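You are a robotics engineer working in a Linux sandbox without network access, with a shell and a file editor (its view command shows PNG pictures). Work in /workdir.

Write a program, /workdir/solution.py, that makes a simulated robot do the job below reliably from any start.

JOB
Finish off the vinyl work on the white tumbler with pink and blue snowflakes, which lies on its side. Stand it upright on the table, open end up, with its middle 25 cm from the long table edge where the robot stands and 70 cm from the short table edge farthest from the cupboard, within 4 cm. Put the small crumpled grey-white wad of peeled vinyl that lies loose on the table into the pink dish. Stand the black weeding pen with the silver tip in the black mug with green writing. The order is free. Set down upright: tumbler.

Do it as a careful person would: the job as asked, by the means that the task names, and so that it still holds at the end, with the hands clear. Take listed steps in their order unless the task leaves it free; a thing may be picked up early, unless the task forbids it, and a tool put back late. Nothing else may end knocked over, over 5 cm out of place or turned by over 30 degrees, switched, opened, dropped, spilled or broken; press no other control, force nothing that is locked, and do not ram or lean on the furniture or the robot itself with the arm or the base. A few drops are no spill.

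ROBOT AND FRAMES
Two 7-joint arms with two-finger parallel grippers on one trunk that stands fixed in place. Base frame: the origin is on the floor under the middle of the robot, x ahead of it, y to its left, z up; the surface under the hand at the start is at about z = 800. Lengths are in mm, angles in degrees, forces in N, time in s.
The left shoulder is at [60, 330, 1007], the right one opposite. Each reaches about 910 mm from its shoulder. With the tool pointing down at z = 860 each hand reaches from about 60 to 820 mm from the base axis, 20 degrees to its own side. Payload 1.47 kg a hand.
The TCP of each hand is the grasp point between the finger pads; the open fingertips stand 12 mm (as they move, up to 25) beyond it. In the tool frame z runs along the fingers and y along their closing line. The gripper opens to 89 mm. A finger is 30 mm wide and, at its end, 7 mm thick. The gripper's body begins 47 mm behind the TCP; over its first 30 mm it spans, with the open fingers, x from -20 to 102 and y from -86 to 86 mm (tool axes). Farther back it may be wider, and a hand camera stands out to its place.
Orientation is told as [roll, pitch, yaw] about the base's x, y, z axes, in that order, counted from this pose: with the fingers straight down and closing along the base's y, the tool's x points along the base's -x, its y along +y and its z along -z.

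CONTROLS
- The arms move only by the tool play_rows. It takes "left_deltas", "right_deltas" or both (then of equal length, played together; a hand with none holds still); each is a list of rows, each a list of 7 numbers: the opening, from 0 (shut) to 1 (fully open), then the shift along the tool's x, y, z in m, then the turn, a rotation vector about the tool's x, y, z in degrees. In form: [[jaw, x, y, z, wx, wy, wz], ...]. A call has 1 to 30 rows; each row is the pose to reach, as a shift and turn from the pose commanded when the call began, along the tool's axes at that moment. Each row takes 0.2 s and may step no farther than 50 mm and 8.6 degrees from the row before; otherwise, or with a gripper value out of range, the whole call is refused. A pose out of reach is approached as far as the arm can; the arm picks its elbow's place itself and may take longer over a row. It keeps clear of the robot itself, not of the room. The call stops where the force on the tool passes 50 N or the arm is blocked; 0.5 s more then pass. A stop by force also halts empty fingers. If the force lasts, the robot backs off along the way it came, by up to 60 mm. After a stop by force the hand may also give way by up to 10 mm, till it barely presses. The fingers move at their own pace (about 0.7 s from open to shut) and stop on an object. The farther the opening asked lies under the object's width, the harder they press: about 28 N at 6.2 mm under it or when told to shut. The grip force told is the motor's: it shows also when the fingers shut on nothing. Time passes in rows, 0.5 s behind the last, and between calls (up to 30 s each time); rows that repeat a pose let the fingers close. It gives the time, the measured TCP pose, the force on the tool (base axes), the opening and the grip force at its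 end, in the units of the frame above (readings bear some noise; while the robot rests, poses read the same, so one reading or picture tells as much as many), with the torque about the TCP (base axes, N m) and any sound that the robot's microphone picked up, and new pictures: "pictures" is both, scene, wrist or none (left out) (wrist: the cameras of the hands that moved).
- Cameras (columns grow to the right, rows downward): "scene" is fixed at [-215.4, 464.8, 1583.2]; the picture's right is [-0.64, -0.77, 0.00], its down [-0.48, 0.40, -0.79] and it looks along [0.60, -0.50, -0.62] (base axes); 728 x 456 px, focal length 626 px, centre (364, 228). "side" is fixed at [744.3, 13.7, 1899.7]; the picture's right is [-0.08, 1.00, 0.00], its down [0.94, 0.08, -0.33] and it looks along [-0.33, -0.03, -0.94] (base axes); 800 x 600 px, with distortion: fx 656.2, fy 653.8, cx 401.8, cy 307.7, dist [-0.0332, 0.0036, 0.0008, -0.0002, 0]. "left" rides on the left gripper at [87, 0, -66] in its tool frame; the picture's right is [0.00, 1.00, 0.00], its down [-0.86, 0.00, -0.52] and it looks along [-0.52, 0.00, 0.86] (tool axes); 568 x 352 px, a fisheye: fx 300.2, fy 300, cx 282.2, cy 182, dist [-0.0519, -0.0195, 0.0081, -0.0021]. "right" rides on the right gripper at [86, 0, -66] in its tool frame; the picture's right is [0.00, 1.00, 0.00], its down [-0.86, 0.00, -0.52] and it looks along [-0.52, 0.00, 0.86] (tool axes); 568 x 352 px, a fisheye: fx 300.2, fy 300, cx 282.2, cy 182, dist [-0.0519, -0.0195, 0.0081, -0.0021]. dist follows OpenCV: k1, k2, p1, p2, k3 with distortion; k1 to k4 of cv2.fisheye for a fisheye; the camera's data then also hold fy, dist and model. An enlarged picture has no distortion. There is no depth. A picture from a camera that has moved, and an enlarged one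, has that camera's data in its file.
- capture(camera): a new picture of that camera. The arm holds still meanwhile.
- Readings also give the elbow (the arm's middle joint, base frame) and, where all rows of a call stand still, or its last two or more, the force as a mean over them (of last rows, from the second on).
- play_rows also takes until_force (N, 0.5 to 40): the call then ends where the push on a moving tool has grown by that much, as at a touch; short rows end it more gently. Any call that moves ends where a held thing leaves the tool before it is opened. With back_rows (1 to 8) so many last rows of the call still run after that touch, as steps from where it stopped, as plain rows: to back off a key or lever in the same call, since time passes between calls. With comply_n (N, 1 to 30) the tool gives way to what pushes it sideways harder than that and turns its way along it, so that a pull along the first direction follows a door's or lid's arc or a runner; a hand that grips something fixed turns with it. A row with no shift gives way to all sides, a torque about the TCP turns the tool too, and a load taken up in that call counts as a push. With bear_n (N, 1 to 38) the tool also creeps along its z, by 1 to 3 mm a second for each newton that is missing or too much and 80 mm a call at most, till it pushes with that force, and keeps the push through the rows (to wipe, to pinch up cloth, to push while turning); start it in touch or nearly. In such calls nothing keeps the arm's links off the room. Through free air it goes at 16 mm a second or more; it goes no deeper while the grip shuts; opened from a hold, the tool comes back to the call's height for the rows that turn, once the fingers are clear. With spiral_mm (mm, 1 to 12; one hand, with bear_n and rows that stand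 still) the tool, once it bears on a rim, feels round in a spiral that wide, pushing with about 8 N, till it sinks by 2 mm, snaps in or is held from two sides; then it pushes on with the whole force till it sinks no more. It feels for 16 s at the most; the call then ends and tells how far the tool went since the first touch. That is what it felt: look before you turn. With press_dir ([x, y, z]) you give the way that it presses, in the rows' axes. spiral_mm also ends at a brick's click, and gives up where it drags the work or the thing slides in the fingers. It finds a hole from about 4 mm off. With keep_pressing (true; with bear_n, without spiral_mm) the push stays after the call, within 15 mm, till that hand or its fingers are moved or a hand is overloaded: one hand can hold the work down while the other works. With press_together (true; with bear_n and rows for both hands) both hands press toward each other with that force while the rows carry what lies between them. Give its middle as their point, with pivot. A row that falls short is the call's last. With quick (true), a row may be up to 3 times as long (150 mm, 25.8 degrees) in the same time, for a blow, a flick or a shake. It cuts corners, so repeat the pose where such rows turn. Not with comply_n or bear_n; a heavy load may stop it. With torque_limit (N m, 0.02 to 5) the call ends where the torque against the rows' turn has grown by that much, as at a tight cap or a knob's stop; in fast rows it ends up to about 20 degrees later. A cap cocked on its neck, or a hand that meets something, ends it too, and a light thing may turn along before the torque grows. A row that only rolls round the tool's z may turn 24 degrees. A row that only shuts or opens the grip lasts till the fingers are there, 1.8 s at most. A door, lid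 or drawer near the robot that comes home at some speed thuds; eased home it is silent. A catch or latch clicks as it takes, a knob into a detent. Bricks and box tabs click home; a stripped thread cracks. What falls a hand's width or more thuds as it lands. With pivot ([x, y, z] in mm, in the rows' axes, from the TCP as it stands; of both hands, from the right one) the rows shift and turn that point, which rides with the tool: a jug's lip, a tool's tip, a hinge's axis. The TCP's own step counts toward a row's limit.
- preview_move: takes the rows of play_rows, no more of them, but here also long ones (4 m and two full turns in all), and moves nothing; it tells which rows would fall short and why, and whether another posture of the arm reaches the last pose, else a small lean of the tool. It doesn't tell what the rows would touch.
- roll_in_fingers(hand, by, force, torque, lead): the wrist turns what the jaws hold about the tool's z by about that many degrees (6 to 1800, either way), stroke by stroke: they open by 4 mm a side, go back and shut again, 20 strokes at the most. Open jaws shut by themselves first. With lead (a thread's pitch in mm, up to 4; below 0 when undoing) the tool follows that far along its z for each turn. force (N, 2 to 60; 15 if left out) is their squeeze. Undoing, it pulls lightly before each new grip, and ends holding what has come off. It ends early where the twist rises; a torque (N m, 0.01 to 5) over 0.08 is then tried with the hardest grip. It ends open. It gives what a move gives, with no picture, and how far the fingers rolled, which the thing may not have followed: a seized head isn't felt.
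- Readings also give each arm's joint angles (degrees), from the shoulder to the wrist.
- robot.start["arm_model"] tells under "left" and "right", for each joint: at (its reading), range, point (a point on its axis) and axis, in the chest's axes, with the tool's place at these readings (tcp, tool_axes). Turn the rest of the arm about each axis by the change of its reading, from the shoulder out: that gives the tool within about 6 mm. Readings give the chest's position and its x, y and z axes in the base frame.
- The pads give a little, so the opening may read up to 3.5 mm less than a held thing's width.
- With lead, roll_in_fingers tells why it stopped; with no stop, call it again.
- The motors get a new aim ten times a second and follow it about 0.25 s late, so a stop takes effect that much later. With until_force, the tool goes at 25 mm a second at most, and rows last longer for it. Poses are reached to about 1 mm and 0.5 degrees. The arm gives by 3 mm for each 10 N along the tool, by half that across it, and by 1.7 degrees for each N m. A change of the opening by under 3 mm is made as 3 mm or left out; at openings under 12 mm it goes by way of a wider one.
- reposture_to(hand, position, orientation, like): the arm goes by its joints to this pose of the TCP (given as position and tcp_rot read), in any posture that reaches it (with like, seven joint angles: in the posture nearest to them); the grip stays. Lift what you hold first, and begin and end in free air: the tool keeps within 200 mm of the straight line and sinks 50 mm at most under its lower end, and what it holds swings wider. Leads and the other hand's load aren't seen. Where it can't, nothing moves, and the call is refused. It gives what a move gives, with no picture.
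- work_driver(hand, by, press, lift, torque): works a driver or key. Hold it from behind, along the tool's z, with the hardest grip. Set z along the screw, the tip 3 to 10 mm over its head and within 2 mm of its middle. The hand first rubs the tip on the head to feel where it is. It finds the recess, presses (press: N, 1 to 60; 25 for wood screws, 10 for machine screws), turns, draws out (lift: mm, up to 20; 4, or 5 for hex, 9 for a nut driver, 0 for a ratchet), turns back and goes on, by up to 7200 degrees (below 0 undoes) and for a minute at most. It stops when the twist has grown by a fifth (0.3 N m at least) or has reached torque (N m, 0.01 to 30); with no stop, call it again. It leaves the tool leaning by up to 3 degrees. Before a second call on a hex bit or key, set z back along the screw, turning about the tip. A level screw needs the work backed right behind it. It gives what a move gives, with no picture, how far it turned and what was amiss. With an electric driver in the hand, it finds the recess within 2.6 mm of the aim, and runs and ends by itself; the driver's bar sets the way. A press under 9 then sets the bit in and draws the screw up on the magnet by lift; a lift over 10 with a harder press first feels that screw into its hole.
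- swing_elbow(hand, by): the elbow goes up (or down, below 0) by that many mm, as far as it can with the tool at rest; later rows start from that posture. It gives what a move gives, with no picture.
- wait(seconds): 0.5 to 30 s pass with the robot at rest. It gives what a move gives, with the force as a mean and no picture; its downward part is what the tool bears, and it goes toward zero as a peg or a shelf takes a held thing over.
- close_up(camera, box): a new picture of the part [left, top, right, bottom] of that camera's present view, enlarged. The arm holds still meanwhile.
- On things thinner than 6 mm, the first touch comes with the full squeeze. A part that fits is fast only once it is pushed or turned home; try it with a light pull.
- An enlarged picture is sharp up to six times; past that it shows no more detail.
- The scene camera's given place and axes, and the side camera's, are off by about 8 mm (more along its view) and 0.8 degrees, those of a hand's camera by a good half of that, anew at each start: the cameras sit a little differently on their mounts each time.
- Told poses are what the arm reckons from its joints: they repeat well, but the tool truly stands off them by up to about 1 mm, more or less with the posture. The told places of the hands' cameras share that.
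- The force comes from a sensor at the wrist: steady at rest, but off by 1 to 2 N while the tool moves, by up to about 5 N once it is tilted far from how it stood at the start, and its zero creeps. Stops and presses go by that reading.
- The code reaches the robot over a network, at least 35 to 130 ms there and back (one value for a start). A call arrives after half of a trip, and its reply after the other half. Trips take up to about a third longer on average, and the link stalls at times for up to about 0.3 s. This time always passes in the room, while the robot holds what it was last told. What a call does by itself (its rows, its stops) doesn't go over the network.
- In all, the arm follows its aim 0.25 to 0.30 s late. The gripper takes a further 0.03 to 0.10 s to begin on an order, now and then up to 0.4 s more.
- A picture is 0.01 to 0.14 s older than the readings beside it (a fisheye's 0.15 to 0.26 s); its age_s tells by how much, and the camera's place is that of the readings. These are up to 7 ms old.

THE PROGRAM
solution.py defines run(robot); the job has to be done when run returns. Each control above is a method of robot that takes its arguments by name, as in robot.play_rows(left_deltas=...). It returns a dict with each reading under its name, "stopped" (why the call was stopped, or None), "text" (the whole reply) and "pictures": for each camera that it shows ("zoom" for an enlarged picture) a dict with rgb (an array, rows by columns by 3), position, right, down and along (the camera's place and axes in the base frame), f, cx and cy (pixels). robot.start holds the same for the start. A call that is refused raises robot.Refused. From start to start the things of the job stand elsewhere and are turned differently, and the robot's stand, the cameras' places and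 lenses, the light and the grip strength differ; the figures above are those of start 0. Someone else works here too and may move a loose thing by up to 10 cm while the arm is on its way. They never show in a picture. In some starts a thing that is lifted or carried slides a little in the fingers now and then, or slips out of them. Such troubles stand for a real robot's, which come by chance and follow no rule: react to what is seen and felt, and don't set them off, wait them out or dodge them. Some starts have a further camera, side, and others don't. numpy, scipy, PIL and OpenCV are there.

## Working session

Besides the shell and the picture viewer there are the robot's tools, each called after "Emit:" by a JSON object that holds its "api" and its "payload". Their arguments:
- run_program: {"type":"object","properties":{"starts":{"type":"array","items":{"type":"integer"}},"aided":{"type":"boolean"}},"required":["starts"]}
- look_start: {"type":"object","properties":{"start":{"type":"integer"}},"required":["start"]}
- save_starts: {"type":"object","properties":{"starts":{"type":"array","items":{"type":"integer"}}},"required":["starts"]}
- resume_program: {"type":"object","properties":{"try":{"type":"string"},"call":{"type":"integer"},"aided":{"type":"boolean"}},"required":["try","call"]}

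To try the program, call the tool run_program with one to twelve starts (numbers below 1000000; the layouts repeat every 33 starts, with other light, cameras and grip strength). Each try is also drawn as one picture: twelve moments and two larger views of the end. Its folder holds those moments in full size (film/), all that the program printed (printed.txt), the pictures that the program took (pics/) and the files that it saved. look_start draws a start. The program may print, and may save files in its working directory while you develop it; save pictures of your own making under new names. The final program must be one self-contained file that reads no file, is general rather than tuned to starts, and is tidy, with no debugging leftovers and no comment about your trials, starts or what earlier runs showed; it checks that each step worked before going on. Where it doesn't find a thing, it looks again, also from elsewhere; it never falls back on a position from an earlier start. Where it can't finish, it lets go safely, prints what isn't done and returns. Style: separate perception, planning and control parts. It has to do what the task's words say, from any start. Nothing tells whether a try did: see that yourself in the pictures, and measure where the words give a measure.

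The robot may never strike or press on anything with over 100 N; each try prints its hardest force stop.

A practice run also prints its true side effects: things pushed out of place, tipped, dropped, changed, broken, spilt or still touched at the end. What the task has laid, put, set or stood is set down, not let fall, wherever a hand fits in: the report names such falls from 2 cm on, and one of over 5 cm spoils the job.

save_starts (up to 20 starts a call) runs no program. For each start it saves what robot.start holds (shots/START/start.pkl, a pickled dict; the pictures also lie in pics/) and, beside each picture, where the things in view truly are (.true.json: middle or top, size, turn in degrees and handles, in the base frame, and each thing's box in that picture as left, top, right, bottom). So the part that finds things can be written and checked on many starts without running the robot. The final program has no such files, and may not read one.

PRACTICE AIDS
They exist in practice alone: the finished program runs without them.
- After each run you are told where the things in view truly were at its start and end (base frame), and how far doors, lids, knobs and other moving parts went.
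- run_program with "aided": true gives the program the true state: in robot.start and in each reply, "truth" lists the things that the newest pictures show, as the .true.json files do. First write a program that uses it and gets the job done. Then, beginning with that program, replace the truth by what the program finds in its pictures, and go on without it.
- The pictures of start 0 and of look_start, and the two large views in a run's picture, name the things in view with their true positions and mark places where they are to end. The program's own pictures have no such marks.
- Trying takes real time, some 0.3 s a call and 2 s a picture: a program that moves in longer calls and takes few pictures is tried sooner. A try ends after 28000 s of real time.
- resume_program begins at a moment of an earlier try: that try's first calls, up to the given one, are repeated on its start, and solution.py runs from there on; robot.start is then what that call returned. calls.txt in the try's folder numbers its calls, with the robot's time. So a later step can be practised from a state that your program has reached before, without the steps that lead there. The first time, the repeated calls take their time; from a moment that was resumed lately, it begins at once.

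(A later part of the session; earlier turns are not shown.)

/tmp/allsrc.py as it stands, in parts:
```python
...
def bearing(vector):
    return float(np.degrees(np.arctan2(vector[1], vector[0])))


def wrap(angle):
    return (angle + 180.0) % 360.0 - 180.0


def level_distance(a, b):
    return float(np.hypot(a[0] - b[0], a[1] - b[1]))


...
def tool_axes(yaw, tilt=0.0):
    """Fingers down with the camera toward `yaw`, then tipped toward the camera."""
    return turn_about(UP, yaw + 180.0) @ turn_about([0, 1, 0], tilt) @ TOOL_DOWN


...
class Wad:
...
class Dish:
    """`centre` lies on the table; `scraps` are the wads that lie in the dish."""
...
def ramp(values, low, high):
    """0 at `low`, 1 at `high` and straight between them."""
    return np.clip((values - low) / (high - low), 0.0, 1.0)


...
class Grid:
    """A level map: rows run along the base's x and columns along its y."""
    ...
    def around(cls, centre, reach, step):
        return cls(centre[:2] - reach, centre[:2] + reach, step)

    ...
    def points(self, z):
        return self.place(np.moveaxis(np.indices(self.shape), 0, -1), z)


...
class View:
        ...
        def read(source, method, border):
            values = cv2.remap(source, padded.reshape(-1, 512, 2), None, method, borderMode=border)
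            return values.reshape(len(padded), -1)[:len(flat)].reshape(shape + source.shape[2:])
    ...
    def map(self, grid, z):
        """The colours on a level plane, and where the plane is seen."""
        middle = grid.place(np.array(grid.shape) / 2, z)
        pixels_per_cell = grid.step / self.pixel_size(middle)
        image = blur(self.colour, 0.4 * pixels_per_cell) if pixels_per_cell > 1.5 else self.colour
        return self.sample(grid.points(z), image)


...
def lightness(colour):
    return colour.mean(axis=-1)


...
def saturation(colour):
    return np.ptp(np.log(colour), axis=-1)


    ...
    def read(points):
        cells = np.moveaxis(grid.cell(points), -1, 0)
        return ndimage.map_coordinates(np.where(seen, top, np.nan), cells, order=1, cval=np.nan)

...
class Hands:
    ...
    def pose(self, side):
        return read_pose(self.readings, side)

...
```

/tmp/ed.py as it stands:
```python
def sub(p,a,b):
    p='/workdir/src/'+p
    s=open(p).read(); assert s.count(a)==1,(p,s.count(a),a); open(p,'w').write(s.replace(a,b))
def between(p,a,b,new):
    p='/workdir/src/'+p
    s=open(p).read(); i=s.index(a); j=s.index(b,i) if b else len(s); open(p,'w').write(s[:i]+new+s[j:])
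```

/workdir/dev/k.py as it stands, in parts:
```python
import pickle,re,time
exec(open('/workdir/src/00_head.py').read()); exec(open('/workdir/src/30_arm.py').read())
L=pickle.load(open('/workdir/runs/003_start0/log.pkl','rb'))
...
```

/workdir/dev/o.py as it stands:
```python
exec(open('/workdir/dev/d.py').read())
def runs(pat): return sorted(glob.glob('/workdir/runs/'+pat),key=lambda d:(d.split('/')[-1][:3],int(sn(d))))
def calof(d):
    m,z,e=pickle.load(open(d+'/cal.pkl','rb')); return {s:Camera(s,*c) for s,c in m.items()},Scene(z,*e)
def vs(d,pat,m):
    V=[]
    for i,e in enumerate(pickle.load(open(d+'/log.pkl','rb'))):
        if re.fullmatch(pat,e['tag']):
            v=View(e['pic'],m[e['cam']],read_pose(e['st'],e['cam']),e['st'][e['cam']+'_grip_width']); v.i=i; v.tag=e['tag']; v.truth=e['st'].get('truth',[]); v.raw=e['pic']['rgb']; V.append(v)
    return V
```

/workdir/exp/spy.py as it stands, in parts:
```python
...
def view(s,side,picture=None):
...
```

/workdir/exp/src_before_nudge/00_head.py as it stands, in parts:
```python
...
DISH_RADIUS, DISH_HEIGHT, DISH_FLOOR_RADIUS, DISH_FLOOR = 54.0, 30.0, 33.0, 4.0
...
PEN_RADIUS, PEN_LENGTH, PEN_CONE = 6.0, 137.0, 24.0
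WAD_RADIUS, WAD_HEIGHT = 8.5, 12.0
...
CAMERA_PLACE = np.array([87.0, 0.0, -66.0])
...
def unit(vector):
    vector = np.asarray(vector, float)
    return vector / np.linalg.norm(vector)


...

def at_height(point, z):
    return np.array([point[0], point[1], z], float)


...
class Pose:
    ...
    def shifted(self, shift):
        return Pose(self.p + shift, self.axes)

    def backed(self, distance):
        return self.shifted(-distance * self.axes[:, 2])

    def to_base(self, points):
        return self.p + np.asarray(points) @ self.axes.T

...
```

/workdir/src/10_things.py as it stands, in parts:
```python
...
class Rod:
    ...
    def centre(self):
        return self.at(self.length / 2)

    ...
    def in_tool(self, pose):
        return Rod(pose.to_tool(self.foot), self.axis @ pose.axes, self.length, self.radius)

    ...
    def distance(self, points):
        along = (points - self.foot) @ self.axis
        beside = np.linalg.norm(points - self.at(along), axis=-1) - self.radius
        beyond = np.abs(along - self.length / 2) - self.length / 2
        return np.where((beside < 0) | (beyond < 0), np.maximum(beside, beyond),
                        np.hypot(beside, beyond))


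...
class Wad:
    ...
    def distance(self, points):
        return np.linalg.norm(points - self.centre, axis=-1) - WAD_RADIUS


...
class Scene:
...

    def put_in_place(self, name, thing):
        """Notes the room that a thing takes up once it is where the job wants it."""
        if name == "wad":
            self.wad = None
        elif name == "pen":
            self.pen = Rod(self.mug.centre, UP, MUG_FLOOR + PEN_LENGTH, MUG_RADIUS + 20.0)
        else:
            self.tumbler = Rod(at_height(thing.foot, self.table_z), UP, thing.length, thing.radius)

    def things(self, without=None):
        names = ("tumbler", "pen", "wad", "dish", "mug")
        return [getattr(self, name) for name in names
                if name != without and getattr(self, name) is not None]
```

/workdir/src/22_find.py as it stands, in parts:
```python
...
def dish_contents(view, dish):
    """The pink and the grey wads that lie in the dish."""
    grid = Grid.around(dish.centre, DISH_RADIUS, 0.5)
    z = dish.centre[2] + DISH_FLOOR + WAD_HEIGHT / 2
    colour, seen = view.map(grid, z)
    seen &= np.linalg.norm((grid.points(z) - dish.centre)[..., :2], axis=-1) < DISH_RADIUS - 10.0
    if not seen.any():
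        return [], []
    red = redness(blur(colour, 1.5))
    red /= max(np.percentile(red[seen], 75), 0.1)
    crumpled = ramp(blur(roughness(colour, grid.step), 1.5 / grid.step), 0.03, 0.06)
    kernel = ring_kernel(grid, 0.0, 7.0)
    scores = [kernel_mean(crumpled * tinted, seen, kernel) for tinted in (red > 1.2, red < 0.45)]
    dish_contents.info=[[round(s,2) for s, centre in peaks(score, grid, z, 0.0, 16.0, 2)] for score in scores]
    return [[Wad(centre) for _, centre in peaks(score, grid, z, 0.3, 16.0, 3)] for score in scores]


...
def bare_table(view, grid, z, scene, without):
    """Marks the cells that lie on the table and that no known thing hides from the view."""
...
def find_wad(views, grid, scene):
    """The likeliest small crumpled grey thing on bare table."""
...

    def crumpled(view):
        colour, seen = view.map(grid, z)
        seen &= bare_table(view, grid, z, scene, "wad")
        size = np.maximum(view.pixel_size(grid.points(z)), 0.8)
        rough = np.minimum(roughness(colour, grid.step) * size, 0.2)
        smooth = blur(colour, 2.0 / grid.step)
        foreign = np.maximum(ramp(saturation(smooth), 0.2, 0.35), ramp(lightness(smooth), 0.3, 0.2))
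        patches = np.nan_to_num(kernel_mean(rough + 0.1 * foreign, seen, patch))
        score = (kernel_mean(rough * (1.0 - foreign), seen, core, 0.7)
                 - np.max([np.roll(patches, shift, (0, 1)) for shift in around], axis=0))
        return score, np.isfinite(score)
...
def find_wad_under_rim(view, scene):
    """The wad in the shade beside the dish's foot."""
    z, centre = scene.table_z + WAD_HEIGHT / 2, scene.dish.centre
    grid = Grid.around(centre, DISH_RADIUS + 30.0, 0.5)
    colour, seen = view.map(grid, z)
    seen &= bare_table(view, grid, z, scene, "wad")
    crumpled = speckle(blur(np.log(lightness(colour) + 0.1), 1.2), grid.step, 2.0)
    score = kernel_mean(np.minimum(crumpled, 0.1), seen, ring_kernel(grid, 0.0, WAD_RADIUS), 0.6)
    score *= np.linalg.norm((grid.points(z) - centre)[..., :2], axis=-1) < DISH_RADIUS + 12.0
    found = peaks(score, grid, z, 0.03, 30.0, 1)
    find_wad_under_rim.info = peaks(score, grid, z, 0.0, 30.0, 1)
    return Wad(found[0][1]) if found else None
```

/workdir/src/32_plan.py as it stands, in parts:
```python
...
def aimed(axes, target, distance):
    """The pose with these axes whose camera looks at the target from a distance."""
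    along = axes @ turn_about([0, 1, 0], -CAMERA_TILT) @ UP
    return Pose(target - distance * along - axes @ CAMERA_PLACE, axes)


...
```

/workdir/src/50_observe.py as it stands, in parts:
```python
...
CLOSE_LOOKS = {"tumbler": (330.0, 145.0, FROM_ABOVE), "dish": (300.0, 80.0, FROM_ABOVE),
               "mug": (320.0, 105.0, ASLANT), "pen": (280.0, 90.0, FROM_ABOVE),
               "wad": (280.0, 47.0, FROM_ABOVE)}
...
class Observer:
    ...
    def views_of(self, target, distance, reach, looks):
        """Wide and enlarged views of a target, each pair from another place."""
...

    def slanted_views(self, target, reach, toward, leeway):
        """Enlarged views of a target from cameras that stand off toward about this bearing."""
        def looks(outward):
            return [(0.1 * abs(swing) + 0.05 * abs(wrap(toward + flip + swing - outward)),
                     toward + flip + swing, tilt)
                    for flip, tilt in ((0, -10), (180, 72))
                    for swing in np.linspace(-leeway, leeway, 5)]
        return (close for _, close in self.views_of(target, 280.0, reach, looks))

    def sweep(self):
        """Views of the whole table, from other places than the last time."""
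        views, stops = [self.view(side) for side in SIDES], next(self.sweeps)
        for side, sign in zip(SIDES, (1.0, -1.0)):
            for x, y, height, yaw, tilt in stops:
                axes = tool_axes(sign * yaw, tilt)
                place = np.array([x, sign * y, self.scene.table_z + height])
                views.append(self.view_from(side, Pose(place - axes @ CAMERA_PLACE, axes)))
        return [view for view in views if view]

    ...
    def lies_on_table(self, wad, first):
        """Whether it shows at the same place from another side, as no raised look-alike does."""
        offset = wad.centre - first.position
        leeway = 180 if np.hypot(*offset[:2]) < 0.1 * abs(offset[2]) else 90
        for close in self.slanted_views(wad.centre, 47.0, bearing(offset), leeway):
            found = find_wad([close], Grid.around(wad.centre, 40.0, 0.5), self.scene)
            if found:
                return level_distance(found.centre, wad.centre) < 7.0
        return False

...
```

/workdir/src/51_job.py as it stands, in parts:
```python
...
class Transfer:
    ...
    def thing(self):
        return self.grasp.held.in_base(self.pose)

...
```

```bash
cd /workdir; cat src/32_plan.py
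```

```text
# ---------------------------------------------------------------------------
# Planning: grasps, set-downs and the ways between them
# ---------------------------------------------------------------------------

@dataclass
class Grasp:
    """A way to take a thing; `held` is the thing in the tool's frame.

    An interim grasp serves only to shift the thing to where it can be taken properly.
    """
    cost: float
    pose: Pose
    held: Rod
    opening: float
    width: float
    standoff: float
    interim: bool = False

    @property
    def hover(self):
        return self.pose.backed(self.standoff)


@dataclass
class Put:
    """A way to set a held thing down: straight down by `descent`, on by `nestle`, then away."""
    cost: float
    pose: Pose
    opening: float
    descent: float
    retreat: list
    nestle: np.ndarray = None

    @property
    def hover(self):
        return self.pose.shifted(self.descent * UP)


def pinch_pose(point, axes, width, floor, gap):
    """The pose whose lowest fingertip edge ends `gap` over the floor, at `point`."""
    slope = axes[2, 0]
    corner = np.array([-np.clip(slope * 30.0, -8.0, 8.0), 0.0, fingertip_reach(width)])
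    drop = abs(slope) * (15.0 - abs(corner[0]))
    return Pose(at_height(point, floor + gap + drop) - axes @ corner, axes)


def righted_axes(held, axis, facing):
    """Tool axes that give a held rod this axis, with the fingers toward `facing`."""
    def frame(first, toward):
        second = unit(toward - (toward @ first) * first)
        return np.column_stack([first, second, np.cross(first, second)])
    return frame(axis, heading(facing)) @ frame(held.axis, UP).T


def wad_grasps(scene):
    centre = scene.wad.centre
    ball = Rod(centre - UP * WAD_HEIGHT / 2, UP, WAD_HEIGHT, WAD_HEIGHT / 2)
    ways = ((0, 0.0), (10, 0.0), (-10, 0.0), (20, 0.0), (0, 9.0), (0, -9.0))
    for yaw, (tilt, aside), opening in itertools.product(range(-180, 180, 15), ways, (38, 28)):
        point = centre + aside * heading(yaw)
        pose = pinch_pose(point, tool_axes(yaw, tilt), 16.0, scene.table_z, 1.5)
        cost = 1.5 * abs(tilt) + 3.0 * abs(aside) + 0.03 * abs(yaw) + 1.5 * (38 - opening)
        if scene.wad_rolls_at is not None:
            cost += 100.0 * np.cos(np.radians(yaw - scene.wad_rolls_at)) ** 2
        yield Grasp(cost, pose, ball.in_tool(pose), opening, 16.0, 65.0)


def wad_puts(scene, grasp):
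    dish, held = scene.dish, grasp.held
    spots = [dish.centre] + [dish.centre + 13.0 * heading(a) for a in range(0, 360, 30)]
    spot = max(spots, key=lambda spot: min(
        [level_distance(spot, scrap.centre) for scrap in dish.scraps] + [40.0]))
    taken_tilt = np.degrees(np.arcsin(grasp.pose.axes[2, 0]))
    for yaw, tilt in itertools.product(range(-180, 180, 15), (0, 10, -10, 20, 30)):
        axes = tool_axes(yaw, tilt)
        pose = pinch_pose(spot, axes, grasp.width, scene.table_z + DISH_FLOOR, 3.0)
        pose = pose.shifted((spot - pose.to_base(held.centre)) * [1, 1, 0])
        cost = 0.7 * abs(tilt - taken_tilt) + 0.4 * abs(tilt)
        yield Put(cost, pose, grasp.width + 11.0, 38.0, [pose.shifted(80.0 * UP)])


def dish_nudges(scene):
    """(cost, poses) by which shut fingers slide the dish off a wad that lies under its rim."""
    centre, wad = scene.dish.centre, scene.wad.centre
    others = [thing for thing in scene.things(without="dish") if thing is not scene.wad]
    stroke = 20.0
    for turn, quarter in itertools.product((0, 20, -20, 40, -40), (90, -90)):
        way = heading(bearing(centre - wad) + turn)
        rim = hoops(centre + stroke * way + DISH_HEIGHT * UP, UP, DISH_RADIUS)
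        gap = min([scene.inside_table(rim).min()] + [each.distance(rim).min() for each in others])
        if gap > 3.0:
            touch = pinch_pose(centre - (DISH_RADIUS + 9.0) * way, tool_axes(bearing(way) + quarter),
                               0.0, scene.table_z, DISH_HEIGHT - 9.0)
            start = touch.shifted(-9.0 * way)
            yield (0.5 * abs(turn) + 2.0 * max(0.0, 20.0 - gap),
                   (start.shifted(70.0 * UP), start, touch.shifted(stroke * way)))


def pen_grasps(scene):
    """Near the rear end and with the camera toward it, so that it is on top in the end."""
    pen = scene.pen
    proper = [(6.0 - lean + (36 - opening) + 0.5 * abs(reach - 102.0), reach, 0, lean, opening, False)
              for lean, opening, reach in itertools.product((6, 0), (36, 26), (102.0, 110.0, 94.0))]
    interim = [(250.0 + abs(lean), reach, flip, lean, 26, True) for lean, flip, reach
               in itertools.product((0, 20, -20, 35, -35), (0, 180), (75.0, 42.0, 108.0))]
    for cost, reach, flip, lean, opening, is_interim in proper + interim:
        axes = tool_axes(bearing(pen.axis) + flip, -lean)
        pose = pinch_pose(pen.at(reach), axes, 2 * PEN_RADIUS, scene.table_z, 1.2)
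        if scene.inside_table(pen.at(reach)) > 6.0:
            yield Grasp(cost, pose, pen.in_tool(pose), opening, 2 * PEN_RADIUS, 65.0, is_interim)


def pen_lay_downs(scene, grasp):
    """Flat on the table again, in the open before the robot."""
    others = scene.things(without="pen") + [scene.clutter] * (scene.clutter is not None)
    puts = []
    for x, y, turn in itertools.product(range(300, 501, 40), range(-240, 241, 40), (0, 60, -60)):
        axes = turn_about(UP, turn) @ grasp.pose.axes
        pose = Pose(at_height((x, y), scene.table_z + PEN_RADIUS) - axes @ grasp.held.centre, axes)
        points = grasp.held.in_base(pose).spheres()[:, :3]
        gap = min([scene.inside_table(points).min() + 40.0]
                  + [thing.distance(points).min() for thing in others])
        cost = 2.0 * max(0.0, 90.0 - gap) + 0.1 * pose.distance_to(grasp.pose) + 0.2 * abs(y)
        puts.append(Put(cost, pose, grasp.opening, 30.0, [pose.backed(grasp.standoff)]))
    return sorted(puts, key=lambda put: put.cost)[:12]


def pen_puts(scene, grasp):
    """Tip down and leaning; once on the floor it is brought over against the mug's rim."""
    floor = scene.mug.centre + MUG_FLOOR * UP
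    for facing, lean in itertools.product(range(-180, 180, 15), (10, 18, 26)):
        axis = UP * np.cos(np.radians(lean)) + heading(facing) * np.sin(np.radians(lean))
        axes = righted_axes(grasp.held, axis, facing)
        rim_offset = (MUG_HEIGHT - MUG_FLOOR) * np.tan(np.radians(lean))
        tip = floor + heading(facing) * (31.0 - rim_offset)
        pose = Pose(tip - axes @ grasp.held.foot, axes)
        back = pose.backed(45.0)
        yield Put(2.0 * (lean - 10), pose, 32.0, MUG_HEIGHT + 22.0,
                  [back, back.shifted(90.0 * UP)], nestle=4.0 * heading(facing) + 0.7 * UP)


def tumbler_grasps(scene):
    """Across the middle and with the camera toward the mouth."""
    tumbler = scene.tumbler
    if tumbler.stands:
        ways = [(0.0, 115.0, tool_axes(yaw, 80.0)) for yaw in range(-180, 180, 15)]
    else:
        ways = [(0.7 * (5 - lean), reach, tool_axes(bearing(tumbler.axis), -lean))
                for lean, reach in itertools.product((5, 0, -10), (110.0, 125.0, 95.0))]
    for cost, reach, axes in ways:
        pose = Pose(tumbler.at(reach), axes).backed(5.0)
        yield Grasp(cost + 0.8 * abs(reach - 110.0), pose, tumbler.in_tool(pose), FULL_OPENING,
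                    2 * TUMBLER_RADIUS, 85.0)


def tumbler_puts(scene, grasp):
    goal = scene.tumbler_goal()
    others = scene.things(without="tumbler")

    def crowding(spot):
        gaps = [thing.distance(spot + 20.0 * UP) - TUMBLER_RADIUS for thing in others]
        return 3.0 * max(0.0, 15.0 - min(gaps, default=1e3)) + level_distance(spot, goal)
    spots = [goal + r * heading(a) for r in (0.0, 12.0, 24.0) for a in range(0, 360, 30)]
    spot = min(spots, key=crowding)
    for facing in range(-180, 180, 15):
        axes = righted_axes(grasp.held, UP, facing)
        pose = Pose(spot - axes @ grasp.held.foot, axes)
        back = pose.backed(85.0)
        yield Put(0.0, pose, FULL_OPENING, 30.0, [back, back.shifted(110.0 * UP)], nestle=-1.0 * UP)


GRASPS = {"wad": wad_grasps, "pen": pen_grasps, "tumbler": tumbler_grasps}
PUTS = {"wad": wad_puts, "pen": pen_puts, "tumbler": tumbler_puts}
TURN_COSTS = {"wad": 0.04, "pen": 0.08, "tumbler": 0.15}
CARRY_STEPS = {"wad": 16.0, "pen": 40.0, "tumbler": 40.0}


def aimed(axes, target, distance):
    """The pose with these axes whose camera looks at the target from a distance."""
    along = axes @ turn_about([0, 1, 0], -CAMERA_TILT) @ UP
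    return Pose(target - distance * along - axes @ CAMERA_PLACE, axes)


def densely(start, poses, length=40.0, angle=7.5):
    path = [start]
    for pose in poses:
        path += path[-1].steps_to(pose, length, angle)
    return path[1:]


class Planner:
    """Chooses among the candidates, given where both arms now stand."""

    TRAVEL_HEIGHT = 295.0  # of the hand's lowest part over the table

    def __init__(self, start, scene):
        self.arms = {side: Arm(start, side) for side in SIDES}
        self.scene = scene
        self.failed = []  # (side, pose) of grasps and set-downs that came to nothing
        self.rest = {side: self.arms[side].posture(self.rest_pose(side)) for side in SIDES}

    def rest_pose(self, side):
        outward = 1.0 if side == "left" else -1.0
        return Pose(np.array([340.0, 600.0 * outward, NOMINAL_TABLE_Z + 340.0]),
                    tool_axes(35.0 * outward, 15.0))

    def room(self, side, without=None, idle_joints=None):
        """The room for one hand; the other arm rests unless its joints are given."""
        arm = self.arms[other_side(side)]
        joints = self.rest[other_side(side)] if idle_joints is None else idle_joints
        hand = placed(hand_spheres(FULL_OPENING), [arm.forward(joints)[0]])
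        idle = np.vstack([arm.spheres(joints), hand[hand[:, 3] > 10.0]])
        return Room(self.scene, self.arms, idle, without)

    def path_cost(self, side, room, joints, path, spheres, least=3.0):
        """Cost of a dense path and the posture at its end."""
        cost = room.cost(placed(spheres, path), least)
        arm = self.arms[side]
        postures = arm.follow(joints, path) if np.isfinite(cost) else None
        if postures is None:
            return np.inf, None
        links = np.vstack([arm.spheres(posture)[:3] for posture in postures[::2]])
        tight = max(0.0, 25.0 - min(arm.room(posture) for posture in postures))
        return cost + 0.5 * room.cost(links, -25.0) + 1.5 * tight, postures[-1]

    def carry_path(self, start, held, put, height, step):
        """From `start` to over the set-down, with the held thing's underside at a height."""
        def raised(pose):
            lacking = self.scene.table_z + height - held.in_base(pose).lowest
            return pose.shifted(max(0.0, lacking) * UP)
        lifted = raised(start)
        across = [raised(pose) for pose in lifted.steps_to(put.hover, 30.0, 6.0)]
        return densely(start, [lifted] + across + [put.hover], step)

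    def put(self, name, side, grasp, start, joints, tries=10):
        """The best (cost, put, carry path) for a thing that is held at `start`."""
        room = self.room(side, without=name)
        loaded = np.vstack([hand_spheres(grasp.width), grasp.held.spheres()])
        ranked = []
        for put in (pen_lay_downs if grasp.interim else PUTS[name])(self.scene, grasp):
            away = densely(put.pose, put.retreat, 25.0)
            cost = (put.cost + TURN_COSTS[name] * start.angle_to(put.pose) + self.misgiving(side, put.pose)
                    + room.cost(placed(hand_spheres(put.opening), [put.pose] + away), 1.0))
            if np.isfinite(cost) and self.arms[side].may_reach(put.pose):
                ranked.append((cost, put, away))
        ranked.sort(key=lambda entry: entry[0])
        best = (np.inf, None, None)
        for cost, put, away in ranked:
            if cost >= best[0] or (tries <= 0 and best[1]):
                break
            tries -= 1
            for height in (30.0, 45.0, 70.0, 115.0):
                path = self.carry_path(start, grasp.held, put, height, CARRY_STEPS[name])
                aloft = [pose for pose in path if grasp.held.in_base(pose).lowest
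                         > self.scene.table_z + 15.0] or path[-1:]
                if room.gap(placed(loaded, aloft)) < (12.0 if height < 100.0 else 3.0):
                    continue
                whole = path + densely(put.hover, [put.pose]) + away
                extra, _ = self.path_cost(side, room, joints, whole, hand_spheres(grasp.width), 1.0)
                if cost + extra < best[0]:
                    best = (cost + extra, put, path)
                break
        return best

    def pick(self, name, tries=5):
        """The best (side, grasp) after which the thing can also be set down."""
        ranked = []
        for side in SIDES:
            room = self.room(side, without=name)
            for grasp in GRASPS[name](self.scene):
                if not self.arms[side].may_reach(grasp.hover):
                    continue
                way = densely(grasp.hover, [grasp.pose], 20.0)
                cost = (grasp.cost + self.misgiving(side, grasp.pose)
                        + room.cost(placed(hand_spheres(grasp.opening), way)))
                if np.isfinite(cost):
                    ranked.append((cost, side, grasp, room, way))
        ranked.sort(key=lambda entry: entry[0])
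        best, left = (np.inf, None, None), dict.fromkeys(SIDES, tries)
        for cost, side, grasp, room, way in ranked:
            if cost >= best[0] or left[side] <= (0 if best[1] else -3 * tries):
                continue
            posture = self.arms[side].posture(grasp.hover)
            if posture is None:
                continue
            extra, posture = self.path_cost(side, room, posture, way, hand_spheres(grasp.opening))
            if posture is None:
                continue
            left[side] -= 1
            cost += extra + self.put(name, side, grasp, grasp.pose, posture, tries=4)[0]
            if cost < best[0]:
                best = (cost, side, grasp)
        return best[1:]

    def nudge(self):
        """The best (side, poses) to slide the dish off the wad."""
        best = (np.inf, None, None)
        for side, (cost, poses) in itertools.product(SIDES, dish_nudges(self.scene)):
            posture = self.arms[side].posture(poses[0])
            if posture is not None:
                extra, _ = self.path_cost(side, self.room(side, without="dish"), posture,
                                          densely(poses[0], poses[1:], 20.0), hand_spheres(0.0))
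                best = min(best, (cost + extra + self.misgiving(side, poses[1]), side, poses),
                           key=lambda entry: entry[0])
        return best[1:]

    def misgiving(self, side, pose):
        """Cost of working close in front of the other shoulder, or as has failed before."""
        shoulder = self.arms[other_side(side)].shoulder
        failures = sum(hand == side and pose.distance_to(other) < 25.0 and pose.angle_to(other) < 40.0
                       for hand, other in self.failed)
        return 0.25 * max(0.0, 380.0 - level_distance(pose.p, shoulder)) + 60.0 * failures

    def high_pose(self, side, pose):
        """A pose with the same axes, within easy reach and over all on the table."""
        shoulder = self.arms[side].shoulder
        wrist = pose.backed(245.0).p
        offset = (wrist - shoulder) * [1, 1, 0]
        distance = np.linalg.norm(offset)
        shift = unit(offset) * (np.clip(distance, 280.0, 430.0) - distance)
        spheres = placed(hand_spheres(FULL_OPENING), [pose])
        lowest = (spheres[:, 2] - spheres[:, 3]).min()
        return pose.shifted(shift + max(0.0, self.scene.table_z + self.TRAVEL_HEIGHT - lowest) * UP)

    def escapes(self, side, start, joints, opening, idle_joints):
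        """Short paths that take the empty hand out of a tight place, best first."""
        room, spheres = self.room(side, idle_joints=idle_joints), hand_spheres(opening)
        least = min(10.0, room.gap(placed(spheres, [start])) - 3.0)
        upright = tool_axes(bearing(start.axes[:, 0] + start.axes[:, 2]), 25.0)
        outward = unit((start.p - self.arms[side].shoulder) * [1, 1, 0])
        ends = [Pose(start.p + rise * UP + reach * outward, axes)
                for axes in (upright, start.axes) for rise in (110.0, 50.0)
                for reach in (0.0, 80.0, -80.0)]
        for end in ends:
            path = densely(start, [end])
            if room.gap(placed(spheres, path)) >= least and self.arms[side].follow(joints, path):
                yield path

    def route(self, side, start, joints, goal, opening, idle_joints, may_glide):
        """Legs that take the empty hand to `goal`: dense paths or (pose, posture) jumps."""
        arm = self.arms[side]
        room = self.room(side, idle_joints=idle_joints)
        spheres = hand_spheres(opening)
        least = min(15.0, room.gap(placed(spheres, [start, goal])) - 3.0)
        wanted = arm.posture(goal)
        if wanted is None:
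            return None

        def ending(posture, path):
            if not np.isfinite(room.cost(placed(spheres, path), least)):
                return None
            postures = arm.follow(posture, path)
            return postures and postures[-1]

        def ways(low):
            high = self.high_pose(side, low)
            return [[low.shifted(rise * UP), high] for rise in (120.0, 60.0, 0.0)]

        ends = room.cost(placed(spheres, [start, goal]), least)
        over = [start.shifted(90.0 * UP), goal.shifted(90.0 * UP)]
        glides = ([], over, [self.high_pose(side, start), self.high_pose(side, goal)])
        for via in glides if may_glide else ():
            path = densely(start, via + [goal])
            if room.cost(placed(spheres, path), least) <= ends + 10.0:
                posture = ending(joints, path)
                if posture is not None and np.abs(posture - wanted).max() < 25.0:
                    return [path]
        entry = self.high_pose(side, goal)
        posture = arm.posture(entry)
        if posture is None:
            return None
        ups = (densely(start, way) for way in ways(start))
        downs = (densely(entry, [way[0], goal]) for way in ways(goal))
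        up = next((path for path in ups if ending(joints, path) is not None), None)
        down = next((path for path in downs if ending(posture, path) is not None), None)
        return up and down and [up, (entry, posture), down]

    def viewpoints(self, target, distance, looks):
        """Reachable (cost, side, pose) that aim a hand's camera at `target`.

        `looks(outward)` gives the (cost, yaw, tilt) to try for an arm that reaches that way.
        """
        for side, arm in self.arms.items():
            room = self.room(side)
            for cost, yaw, tilt in looks(bearing(target - arm.shoulder)):
                pose = aimed(tool_axes(yaw, tilt), target, distance)
                cost += room.cost(placed(hand_spheres(FULL_OPENING), [pose]), 20.0)
                posture = arm.posture(pose) if np.isfinite(cost) else None
                if posture is not None:
                    cost += (room.cost(arm.spheres(posture)[:3], 0.0) + self.misgiving(side, pose)
                             + max(0.0, 25.0 - arm.room(posture)))
                    if np.isfinite(cost):
                        yield cost, side, pose
```

```bash
cd /workdir; grep -n -m1 -B32 -A6 'did not close' runs/029_start42/trace.txt | cut -c1-200; cat src/40_control.py; cat exp/rim.py
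```

```text
60-find_wad -> [485.5 118.4 805. ] (0.114 0.003) 
61-  # 73 105.6 play r 17 [558.7, 72.2, 964.9] F [-0.1, 0.2, -0.5] w 88.8 0.1 
62-VIEW 18 right prepare/wad/examine/lies_on_table bler[688,113,837]-112/90 wad[485,121,806]-121/0 dish[591,-178,815]-168/0 pen[298,-41,807]-90/90 mug[420,-358,844]-70/0 wad[577,-181,811]-168/0
63-VIEW 19 right prepare/wad/examine/lies_on_table/zoom
64-find_wad -> [483.5 120.4 805. ] (0.088 0) 
65-lies_on_table -> True  5.2s
66-pick wad -> (left Grasp P[485.5 118.4 825.8] x-15 z0 t0 o38)  3.8s
67-  # 77 112.4 play r 9 [374.1, -59.2, 1109.2] F [0.0, -0.1, 0.5] w 88.8 0.1 
68-  # 78 115.1 repo r 0 [339.6, -600.2, 1139.4] F [0.2, 0.1, 0.2] w 88.8 0.2 
69-  # 80 117.0 play r 6 [340.7, -599.2, 1141.2] F [0.0, 0.5, 0.0] w 88.8 0.0 
70-  # 82 119.0 play l 6 [340.1, 599.8, 1139.6] F [0.4, 0.1, 0.0] w 37.6 0.0 
71-  # 83 121.6 repo l 0 [444.7, 137.7, 1106.5] F [0.1, -0.1, 0.1] w 37.6 0.0 
72-  # 85 123.6 play l 6 [486.3, 119.2, 891.2] F [0.1, -0.1, 0.1] w 37.6 0.1 
73-  # 86 124.8 play l 3 [486.0, 119.4, 890.8] F [0.0, -0.1, -0.1] w 37.6 0.0 
74-VIEW 20 left take bler[688,113,837]-112/90 wad[485,121,806]-121/0 dish[591,-178,815]-168/0 pen[298,-41,807]-90/90 mug[420,-358,844]-70/0 wad[577,-181,811]-168/0
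75-find_wad -> [485.5 119.4 805. ] (0.096 0) 
76-confirm wad -> [0. 1. 0.]  
77-  # 88 125.8 play l 1 [486.0, 119.4, 890.7] F [0.1, 0.0, 0.1] w 37.6 0.1 
78-  # 89 128.8 play l 8 [485.3, 119.7, 830.2] F [0.1, 0.1, -0.3] w 37.6 0.1 
79-  # 90 131.7 play l 23 [485.0, 119.6, 825.0] F [-0.1, -0.2, 0.2] w 37.6 0.1 stopped in row 11 (left hand): the force on the tool changed by as much as was asked; the 
80-lower_to_touch left P[485.5 119.4 825.8] x-15 z0 t0 -> -0.765  4.4s
81-  # 91 132.6 play l 1 [485.1, 119.8, 825.9] F [0.3, -0.1, 0.2] w 37.6 0.0 
82-  # 92 133.6 play l 1 [485.2, 119.8, 825.9] F [0.0, -0.2, 0.0] w 22.4 0.0 
83-  # 93 135.0 play l 1 [485.2, 119.8, 825.9] F [0.1, -0.2, 0.2] w 19.6 0.0 
84-  # 94 136.4 play l 1 [485.2, 119.8, 825.9] F [0.0, -0.2, 0.0] w 15.6 0.1 
85-  # 95 137.8 play l 1 [485.2, 119.8, 825.9] F [0.2, -0.2, -0.1] w 12.4 0.0 
86-  # 96 139.2 play l 1 [485.2, 119.8, 825.9] F [0.1, -0.3, 0.0] w 9.2 0.0 
87-  # 97 140.6 play l 1 [485.2, 119.8, 825.9] F [0.2, -0.4, -0.1] w 6.4 0.2 
88-  # 98 141.9 play l 3 [485.2, 119.8, 825.9] F [0.2, -0.4, 0.0] w 10.4 0.1 
89-  # 99 143.3 play l 3 [485.2, 119.8, 825.9] F [0.4, -0.5, 0.0] w 0.0 15.8 
90-  # 100 145.0 play l 3 [485.2, 119.8, 825.9] F [0.2, -0.3, 0.0] w 38.0 0.1 
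91-  # 101 146.6 play l 5 [485.0, 119.7, 891.3] F [-0.2, 0.1, 0.0] w 38.0 0.1 
92:SETBACK Setback('the fingers did not close on the wad')
93-===== wad
94-  # 103 149.6 play l 10 [585.8, -139.7, 998.1] F [-0.1, -0.8, -0.4] w 38.0 0.1 
95-  # 104 151.2 play l 3 [586.3, -138.4, 998.5] F [-0.2, -0.7, 0.0] w 88.4 0.1 
96-VIEW 21 left wad/prepare/look_into_dish/dish/examine bler[688,113,837]-112/90 wad[501,63,806]-118/0 dish[591,-178,815]-168/0 pen[298,-41,807]-90/90 mug[420,-358,844]-70/0 wad[577,-181,811]-168/0
97-VIEW 22 left wad/prepare/look_into_dish/dish/examine/zoom
98-find_dish -> [ 590.  -176.2  799. ] (0.97) 
# ---------------------------------------------------------------------------
# Control
# ---------------------------------------------------------------------------

class Setback(Exception):
    """A step did not work out."""


class Hands:
    """Turns poses into robot calls and keeps the newest readings."""

    ROWS_PER_CALL = 30
    JAW_STEP = 3.5

    def __init__(self, robot):
        self.robot = robot
        self.readings = dict(robot.start)
        self.opening = {side: self.width(side) for side in SIDES}

    def note(self, reply):
        self.readings.update(reply)
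        return reply

    def pose(self, side):
        return read_pose(self.readings, side)

    def joints(self, side):
        return np.array(self.readings[f"{side}_joint angles"], float)

    def width(self, side):
        return float(self.readings[f"{side}_grip_width"])

    def squeeze(self, side):
        return float(self.readings[f"{side}_finger_force"])

    def upward_force(self, side):
        return float(self.readings[f"{side}_ft_force"][2])

    def is_at(self, side, pose):
        return self.pose(side).distance_to(pose) < 5.0 and self.pose(side).angle_to(pose) < 3.0

    def rows(self, side, path):
        start = self.pose(side)
        jaw = float(np.clip(self.opening[side] / FULL_OPENING, 0.0, 1.0))
        rows = [[jaw, *(start.to_tool(pose.p) / 1000.0),
                 *(turn_between(start.axes, pose.axes) @ start.axes)] for pose in path]
        return {f"{side}_deltas": np.array(rows).tolist()}

    def play(self, side, path, **options):
        """Follows a dense path; gives the reason if the robot stopped on the way."""
        while path:
            start = self.pose(side)
            path = start.steps_to(path[0], 45.0, 8.0) + path[1:]
            rows = list(itertools.takewhile(lambda pose: start.angle_to(pose) < 150.0,
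                                            path[:self.ROWS_PER_CALL]))
            reply = self.note(self.robot.play_rows(**self.rows(side, rows), **options))
            if reply["stopped"]:
                return reply["stopped"]
            if self.pose(side).distance_to(rows[-1]) > 20.0:
                return "the arm fell short"
            path = path[len(rows):]
        return None

    def move(self, side, pose, step=30.0, **options):
        return self.play(side, self.pose(side).steps_to(pose, step, max(step / 5.0, 1.0)), **options)

    def can_play(self, side, path):
        """Asks the robot whether it would follow the path to its end."""
        stride = int(np.ceil(len(path) / self.ROWS_PER_CALL))
        try:
            reply = self.robot.preview_move(**self.rows(side, path[::-stride][::-1]))
        except self.robot.Refused:
            return True
        return "would fall short" not in reply["text"]

    def jump(self, side, pose, posture):
        angles = Rotation.from_matrix(pose.axes @ TOOL_DOWN).as_euler("xyz", degrees=True)
        try:
            reply = self.robot.reposture_to(hand=side, position=pose.p.tolist(),
                                            orientation=angles.tolist(), like=posture.tolist())
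        except self.robot.Refused as refusal:
            return str(refusal)
        return self.note(reply)["stopped"]

    def lower_to_touch(self, side, pose, force, margin, beyond, step):
        """Comes down on `pose`, slowly within the margin; gives how far over it the touch was."""
        stopped = (self.move(side, pose.shifted(margin * UP), 8.0, until_force=force + 3.0)
                   or self.move(side, pose.shifted(-beyond * UP), step, until_force=force))
        felt = stopped is not None and "force" in stopped
        return self.pose(side).p[2] - pose.p[2] if felt else None

    def grip(self, side, opening, rows=3):
        self.opening[side] = min(opening, FULL_OPENING)
        return self.play(side, [self.pose(side)] * rows)

    def feel_for(self, side, width):
        """Closes step by step till the fingers meet something of about this width."""
        opening, stopped = min(self.opening[side], width + 3 * self.JAW_STEP), None
        while opening > max(width - 9.0, 6.0) and self.squeeze(side) < 5.0 and not stopped:
            opening -= self.JAW_STEP
            stopped = self.grip(side, opening, rows=1)
        return stopped

    def clamp(self, side):
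        """Lets what the fingers have met settle between them, then grips it fully."""
        return self.grip(side, self.width(side) + self.JAW_STEP) or self.grip(side, 0.0)

    def ease_open(self, side, opening):
        for _ in range(2):
            self.grip(side, self.width(side) + self.JAW_STEP)
        self.grip(side, max(opening, self.opening[side]))

    def picture(self, side):
        return self.note(self.robot.capture(camera=side))["pictures"][side]

    def enlarged(self, side, box):
        return self.note(self.robot.close_up(camera=side, box=box))["pictures"]["zoom"]


class Pilot:
    """Takes the empty hands from place to place."""

    def __init__(self, hands, planner):
        self.hands, self.planner = hands, planner

    def state(self, side):
        return dict(side=side, start=self.hands.pose(side), joints=self.hands.joints(side),
                    opening=self.hands.opening[side],
                    idle_joints=self.hands.joints(other_side(side)))

    def follow(self, side, leg):
        if isinstance(leg, tuple):
            return self.hands.jump(side, *leg) is None
        return self.hands.can_play(side, leg) and self.hands.play(side, leg) is None

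    def travel(self, side, goal):
        for attempt in range(3):
            if self.hands.is_at(side, goal):
                break
            if attempt == 2:
                escapes = itertools.islice(self.planner.escapes(**self.state(side)), 4)
                any(self.follow(side, path) for path in escapes)
            legs = self.planner.route(goal=goal, may_glide=attempt != 1, **self.state(side))
            all(self.follow(side, leg) for leg in legs or [])
        return self.hands.is_at(side, goal)

    def rest(self, side):
        return self.travel(side, self.planner.rest_pose(side))

    def send(self, side, goal):
        """Takes one hand to a goal, with the other out of its way."""
        return self.rest(other_side(side)) and self.travel(side, goal)



# test: leave the wad under the dish's rim once, then do only the wad
_put_wad=Transfer.put_wad; ONCE=[True]
def put_wad(s):
    if not ONCE[0]: return _put_wad(s)
    ONCE[0]=False; h,side=s.hands,s.side
    T=lambda n:[np.array(t['centre']) for t in h.robot.truth if t['name']==n]
    dish=at_height(T('scrap dish')[0],800.); way=unit((dish-s.pose.p)*[1,1,0])
    h.move(side,s.pose.shifted((dish-85*way-s.thing.centre)*[1,1,0]),15.)
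    h.move(side,s.pose.shifted(-29*UP),5.); h.ease_open(side,30.); h.move(side,s.pose.shifted(90*UP))
    s.view(); wad=max(T('vinyl wad'),key=lambda c:level_distance(c,dish)); way=unit((dish-wad)*[1,1,0])
    h.grip(side,0.)
    opts=[turn_about(np.cross(way,UP),28.)@tool_axes(bearing(way)+q) for q in (90,-90)]
    for ax in sorted(opts,key=lambda a:s.pose.angle_to(Pose(s.pose.p,a))):
        P=Pose(at_height(wad-25*way,805.5)-24.4*ax[:,2],ax)
        if s.pilot.send(side,P.shifted(70*UP)): break
    h.move(side,P,8.,until_force=4.); h.move(side,P.shifted(way*(level_distance(wad,dish)+25-62)),2.,until_force=4.)
    h.move(side,P.shifted(10*UP),10.); h.move(side,P.shifted(70*UP),10.); h.grip(side,88.); s.view()
    print('wad r',[round(level_distance(c,T('scrap dish')[0])) for c in T('vinyl wad')]); h.opening[side]=0.;h.grip(side,0.)
    raise Setback('test')
Transfer.put_wad=put_wad
for n in('pen','tumbler'): del STEPS[n]

Job.ROUNDS=1
```

```bash
cd /workdir; cp -r src exp/src_before_sight; cat dev/ed.py; cat dev/d.py | head -30; cat > /tmp/e.py <<'EOF'
exec(open('/workdir/dev/ed.py').read())
sub('10_things.py','''    def put_in_place(self, name, thing):''','''    def hides_wad(self, eye):
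        """Whether another thing stands between the wad and an eye."""
        sight = self.wad.centre + np.outer(np.arange(10.0, 150.0, 5.0), unit(eye - self.wad.centre))
        return any(thing.distance(sight).min() < WAD_RADIUS for thing in self.things(without="wad"))

    def put_in_place(self, name, thing):''')
sub('22_find.py','''    def crumpled(view):
        colour, seen = view.map(grid, z)
        seen &= bare_table(view, grid, z, scene, "wad")
        size =''','''    lit = scene.dish is None or level_distances(grid.points(z), scene.dish.centre) > DISH_RADIUS + 6.0

    def crumpled(view):
        colour, seen = view.map(grid, z)
        seen &= bare_table(view, grid, z, scene, "wad")
        size =''')
sub('22_find.py','''        foreign = np.maximum(ramp(saturation(smooth), 0.2, 0.35), ramp(lightness(smooth), 0.3, 0.2))
''','''        foreign = lit * np.maximum(ramp(saturation(smooth), 0.2, 0.35),
                                   ramp(lightness(smooth), 0.3, 0.2))
''')
sub('22_find.py','''(int)

    lit =''','''(int)
    lit =''')
sub('22_find.py','''np.linalg.norm((grid.points(z) - centre)[..., :2], axis=-1) < DISH_RADIUS + 12.0''','''level_distances(grid.points(z), centre) < DISH_RADIUS + 12.0''')
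sub('22_find.py','''np.linalg.norm((grid.points(z) - dish.centre)[..., :2], axis=-1) < DISH_RADIUS - 10.0''','''level_distances(grid.points(z), dish.centre) < DISH_RADIUS - 10.0''')
sub('00_head.py','''def at_height(point, z):''','''def level_distances(points, centre):
    return np.hypot(points[..., 0] - centre[0], points[..., 1] - centre[1])


def at_height(point, z):''')
sub('32_plan.py','''        if scene.wad_rolls_at is not None:
''','''        cost += 50.0 * scene.hides_wad(pose.backed(HOVER).to_base(CAMERA_PLACE))
        if scene.wad_rolls_at is not None:
''')
sub('32_plan.py','''ball.in_tool(pose), opening, 16.0, 65.0)''','''ball.in_tool(pose), opening, 16.0, HOVER)''')
sub('32_plan.py','''opening, 2 * PEN_RADIUS, 65.0, is_interim)''','''opening, 2 * PEN_RADIUS, HOVER, is_interim)''')
sub('32_plan.py','''@dataclass
class Grasp:''','''HOVER = 65.0  # how far back the fingers wait over a small thing
NUDGE = 20.0  # how far the dish is slid off a wad that lies under its rim


@dataclass
class Grasp:''')
sub('32_plan.py','''    stroke = 20.0
''','')
sub('32_plan.py','centre + stroke * way','centre + NUDGE * way')
sub('32_plan.py','touch.shifted(stroke * way)','touch.shifted(NUDGE * way)')
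EOF
python3 /tmp/e.py; cat dev/wf2.py
```

```text
def sub(p,a,b):
    p='/workdir/src/'+p
    s=open(p).read(); assert s.count(a)==1,(p,s.count(a),a); open(p,'w').write(s.replace(a,b))
def between(p,a,b,new):
    p='/workdir/src/'+p
    s=open(p).read(); i=s.index(a); j=s.index(b,i) if b else len(s); open(p,'w').write(s[:i]+new+s[j:])
import sys,glob,pickle,time,re,os
sys.path.insert(0,'/workdir/dev'); sys.path.insert(0,'/workdir')
from show import sheet
_src=''.join(open(f).read() for f in sorted(glob.glob('/workdir/src/[0-4]*.py')))
open('/tmp/allsrc.py','w').write(_src)
exec(compile(_src,'/tmp/allsrc.py','exec'))
np.set_printoptions(precision=2,suppress=True,linewidth=170)
RUNS=sorted(glob.glob('/workdir/runs/00[578]_*'),key=lambda d:int(d.split('start')[-1]))
def views(d,pat='start|s_.*',mounts=None):
    mounts=mounts or {s:Camera(s) for s in SIDES}; V=[]
    for e in pickle.load(open(d+'/log.pkl','rb')):
        if re.fullmatch(pat,e['tag']):
            v=View(e['pic'],mounts[e['cam']],read_pose(e['st'],e['cam']),e['st'][e['cam']+'_grip_width']); v.side=e['cam']; v.tag=e['tag']; v.truth=e['st'].get('truth',[]); V.append(v)
    return V
def show(c,k=150): return np.clip(c[...,::-1]*k if c.ndim==3 else c*k,0,255).astype(np.uint8).copy()
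def up(a): return a[::-1,::-1].copy()
def sn(d): return d.split('start')[-1]
def cal(d):
    C=pickle.load(open('/tmp/cal.pkl','rb')) if os.path.exists('/tmp/cal.pkl') else {}
    if d not in C:
        m={s:Camera(s) for s in SIDES}; V=views(d,mounts=m); z=800.
        for k in range(2): z=calibrate(V,m,z)
        C[d]=({s:(c.mount,c.tint) for s,c in m.items()},z,find_edges(V,z)); pickle.dump(C,open('/tmp/cal.pkl','wb'))
    m,z,e=C[d]; return {s:Camera(s,*c) for s,c in m.items()},Scene(z,*e)
def tr(V,name,first=True,size1=None):
    for v in V:
        for t in v.truth:
            if t['name']==name and (size1 is None or t['size'][1]==size1): return t
def true_scene(V,sc):
    t=tr(V,'snowflake tumbler')
exec(open('/workdir/dev/o.py').read())
from multiprocessing import Pool
cv2.setNumThreads(1)
_peaks=peaks
def peaks(score,grid,z,least,apart,count):
    global LAST
    LAST=_peaks(score,grid,z,.025,apart,4); return _peaks(score,grid,z,least,apart,count)
def one(d):
    m,sc=calof(d); V=vs(d,r'survey.*',m)[:14]; T={}
    for v in V:
        for t in (t for t in v.truth if 'centre' in t): T[(t['name'],round(t['centre'][0]/20))]=t
    g=Grid(REACH_LOW,REACH_HIGH,2.); c=f'/tmp/sc_{d[-11:]}.pkl'
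    if os.path.exists(c): sc.tumbler,sc.dish,sc.mug,sc.pen=pickle.load(open(c,'rb'))
    else:
        for n,f in dict(tumbler=find_lying_tumbler,dish=find_dish,mug=find_mug,pen=find_pen).items(): setattr(sc,n,f(V,g,sc))
        pickle.dump((sc.tumbler,sc.dish,sc.mug,sc.pen),open(c,'wb'))
    find_wad(V,g,sc)
    def who(p):
        t=min(T.values(),key=lambda t:level_distance(t['centre'],p)); return t['name'][-6:].replace(' ','_')+f"+{level_distance(t['centre'],p):.0f}"
    return ' '.join([d[-2:]+('' if sc.mug and sc.mug.handle is not None else '*'),*[f'{s*1000:.0f}:{who(p)}' for s,p in LAST[:3]]])
import os
with Pool(4) as p: print('\n'.join(p.map(one,runs('016_*')+runs('02[01]_*'))))
```

```bash
cd /workdir; cat > /tmp/e.py <<'EOF'
exec(open('/workdir/dev/ed.py').read())
between('50_observe.py','    def slanted_views(','    def sweep(','''    def slanted_views(self, target, reach, toward, leeway, is_hidden=lambda eye: False):
        """Enlarged views of a target from cameras that stand off toward about this bearing."""
        distance = CLOSE_LOOKS["wad"][0]

        def looks(outward):
            for (flip, tilt), swing in itertools.product(((0, -10), (180, 72)),
                                                         np.linspace(-leeway, leeway, 5)):
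                yaw = toward + flip + swing
                eye = aimed(tool_axes(yaw, tilt), target, distance).to_base(CAMERA_PLACE)
                cost = 0.1 * abs(swing) + 0.05 * abs(wrap(yaw - outward)) + 50.0 * is_hidden(eye)
                yield cost, yaw, tilt
        return (close for _, close in self.views_of(target, distance, reach, looks))

''')
sub('50_observe.py','''        for close in self.slanted_views(wad.centre, 47.0, bearing(offset), leeway):
''','''        for close in self.slanted_views(wad.centre, 47.0, bearing(offset), leeway,
                                        self.scene.hides_wad):
''')
EOF
python3 /tmp/e.py
cat > dev/wf3.py <<'EOF'
exec(open('/workdir/dev/o.py').read())
for run,idx in (('029_start50',[120,122,124,126,128,129,135,137,139,141,143,215,217,219,220,28,30,32,58,60,62,64,66]),):
    d='/workdir/runs/'+run; m,sc=calof(d); V={v.i:v for v in vs(d,'.*',m)}
    for i in idx:
        v=V[i]; T={}
        for t in v.truth:
            if 'centre' in t: T.setdefault(t['name'],[]).append(np.array(t['centre']))
        sc.dish=Dish(at_height(T['scrap dish'][0],sc.table_z)); w=max(T['vinyl wad'],key=lambda c:level_distance(c,sc.dish.centre)); sc.wad=Wad(w)
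        f=find_wad([v],Grid.around(w,40.,.5),sc)
        print(i,v.tag[-30:],'r',round(level_distance(w,sc.dish.centre)),'hid',sc.hides_wad(v.position),f and np.round(f.centre-w)[:2],find_wad.info)
EOF
python3 dev/wf3.py; python3 dev/wf2.py
```

```text
120 prepare/wad/examine/zoom r 64 hid True [-2.  3.] [0.089, 0.019]
122 wad/examine/lies_on_table/zoom r 64 hid False None [0.034]
124 wad/examine/lies_on_table/zoom r 64 hid False None [0.041]
126 wad/examine/lies_on_table/zoom r 64 hid False [ 0. -1.] [0.053, 0.002]
128 wad/examine/lies_on_table/zoom r 64 hid True [-5.  0.] [0.088, 0.022]
129 take r 64 hid True None [0.021, 0.005]
135 prepare/wad/examine/zoom r 64 hid False [0. 0.] [0.086, 0.003]
137 wad/examine/lies_on_table/zoom r 64 hid True None [0.004, 0.001]
139 wad/examine/lies_on_table/zoom r 64 hid True None [0.002]
141 wad/examine/lies_on_table/zoom r 64 hid False None [0.044]
143 wad/examine/lies_on_table/zoom r 64 hid False None [0.039]
215 prepare/wad/examine/zoom r 64 hid False [-2.  4.] [0.074]
217 wad/examine/lies_on_table/zoom r 64 hid False [-1.  0.] [0.059, 0.006]
219 wad/examine/lies_on_table/zoom r 64 hid False [4. 4.] [0.061, 0.004]
220 take r 64 hid True None [0.004, 0.003]
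28 prepare/wad/examine/zoom r 49 hid True None [0.034]
30 prepare/wad/examine/zoom r 49 hid True None []
32 prepare/wad/examine/zoom r 49 hid True None [0.016, 0.006]
58 prepare/wad/examine/zoom r 49 hid True None [0.012]
60 prepare/wad/examine/zoom r 49 hid True None [0.021]
62 prepare/wad/examine/zoom r 49 hid True None []
64 prepare/wad/examine/zoom r 49 hid True None [0.013]
66 prepare/wad/examine/zoom r 49 hid True None [0.008, 0.007]
16 75:yl_wad+2 57:el_mug+41 30:p_dish+42
17 77:yl_wad+3 46:button+6 31:erhang+32
18 72:yl_wad+1 29:ng_pen+135 26:el_mug+71
19 83:yl_wad+1 58:_cloth+134 32:umbler+92
20 63:yl_wad+1 37:el_mug+43 31:ng_pen+291
21* 80:yl_wad+3 66:el_mug+50 39:umbler+92
22 44:yl_wad+2 26:umbler+90 26:umbler+97
18 63:yl_wad+4 32:erhang+42 26:ng_pen+135
34 79:yl_wad+2 35:erhang+29 33:umbler+96
35 85:yl_wad+0 32:erhang+34 31:p_dish+47
36 67:yl_wad+2 39:erhang+28 35:button+7
37 81:yl_wad+1 34:umbler+90 30:p_dish+50
38 68:yl_wad+2 35:erhang+28 30:ng_pen+59
39 85:el_mug+40 69:erhang+31 69:yl_wad+1
40 76:yl_wad+1 28:p_dish+44 26:yl_wad+39
41 75:yl_wad+2 29:ng_pen+57 26:erhang+30
42 80:yl_wad+1 45:yl_wad+31 38:el_mug+42
43 86:yl_wad+2 34:yl_wad+32 26:umbler+102
44 77:erhang+32 61:yl_wad+2 27:umbler+92
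45 62:erhang+30 58:yl_wad+4 25:el_mug+38
46 81:yl_wad+4 37:el_mug+42 33:umbler+92
47 86:yl_wad+1 66:erhang+31
48 96:yl_wad+34 69:yl_wad+1 31:erhang+31
49 64:yl_wad+1 49:el_mug+41
50 85:yl_wad+4 60:button+7 36:erhang+30
```

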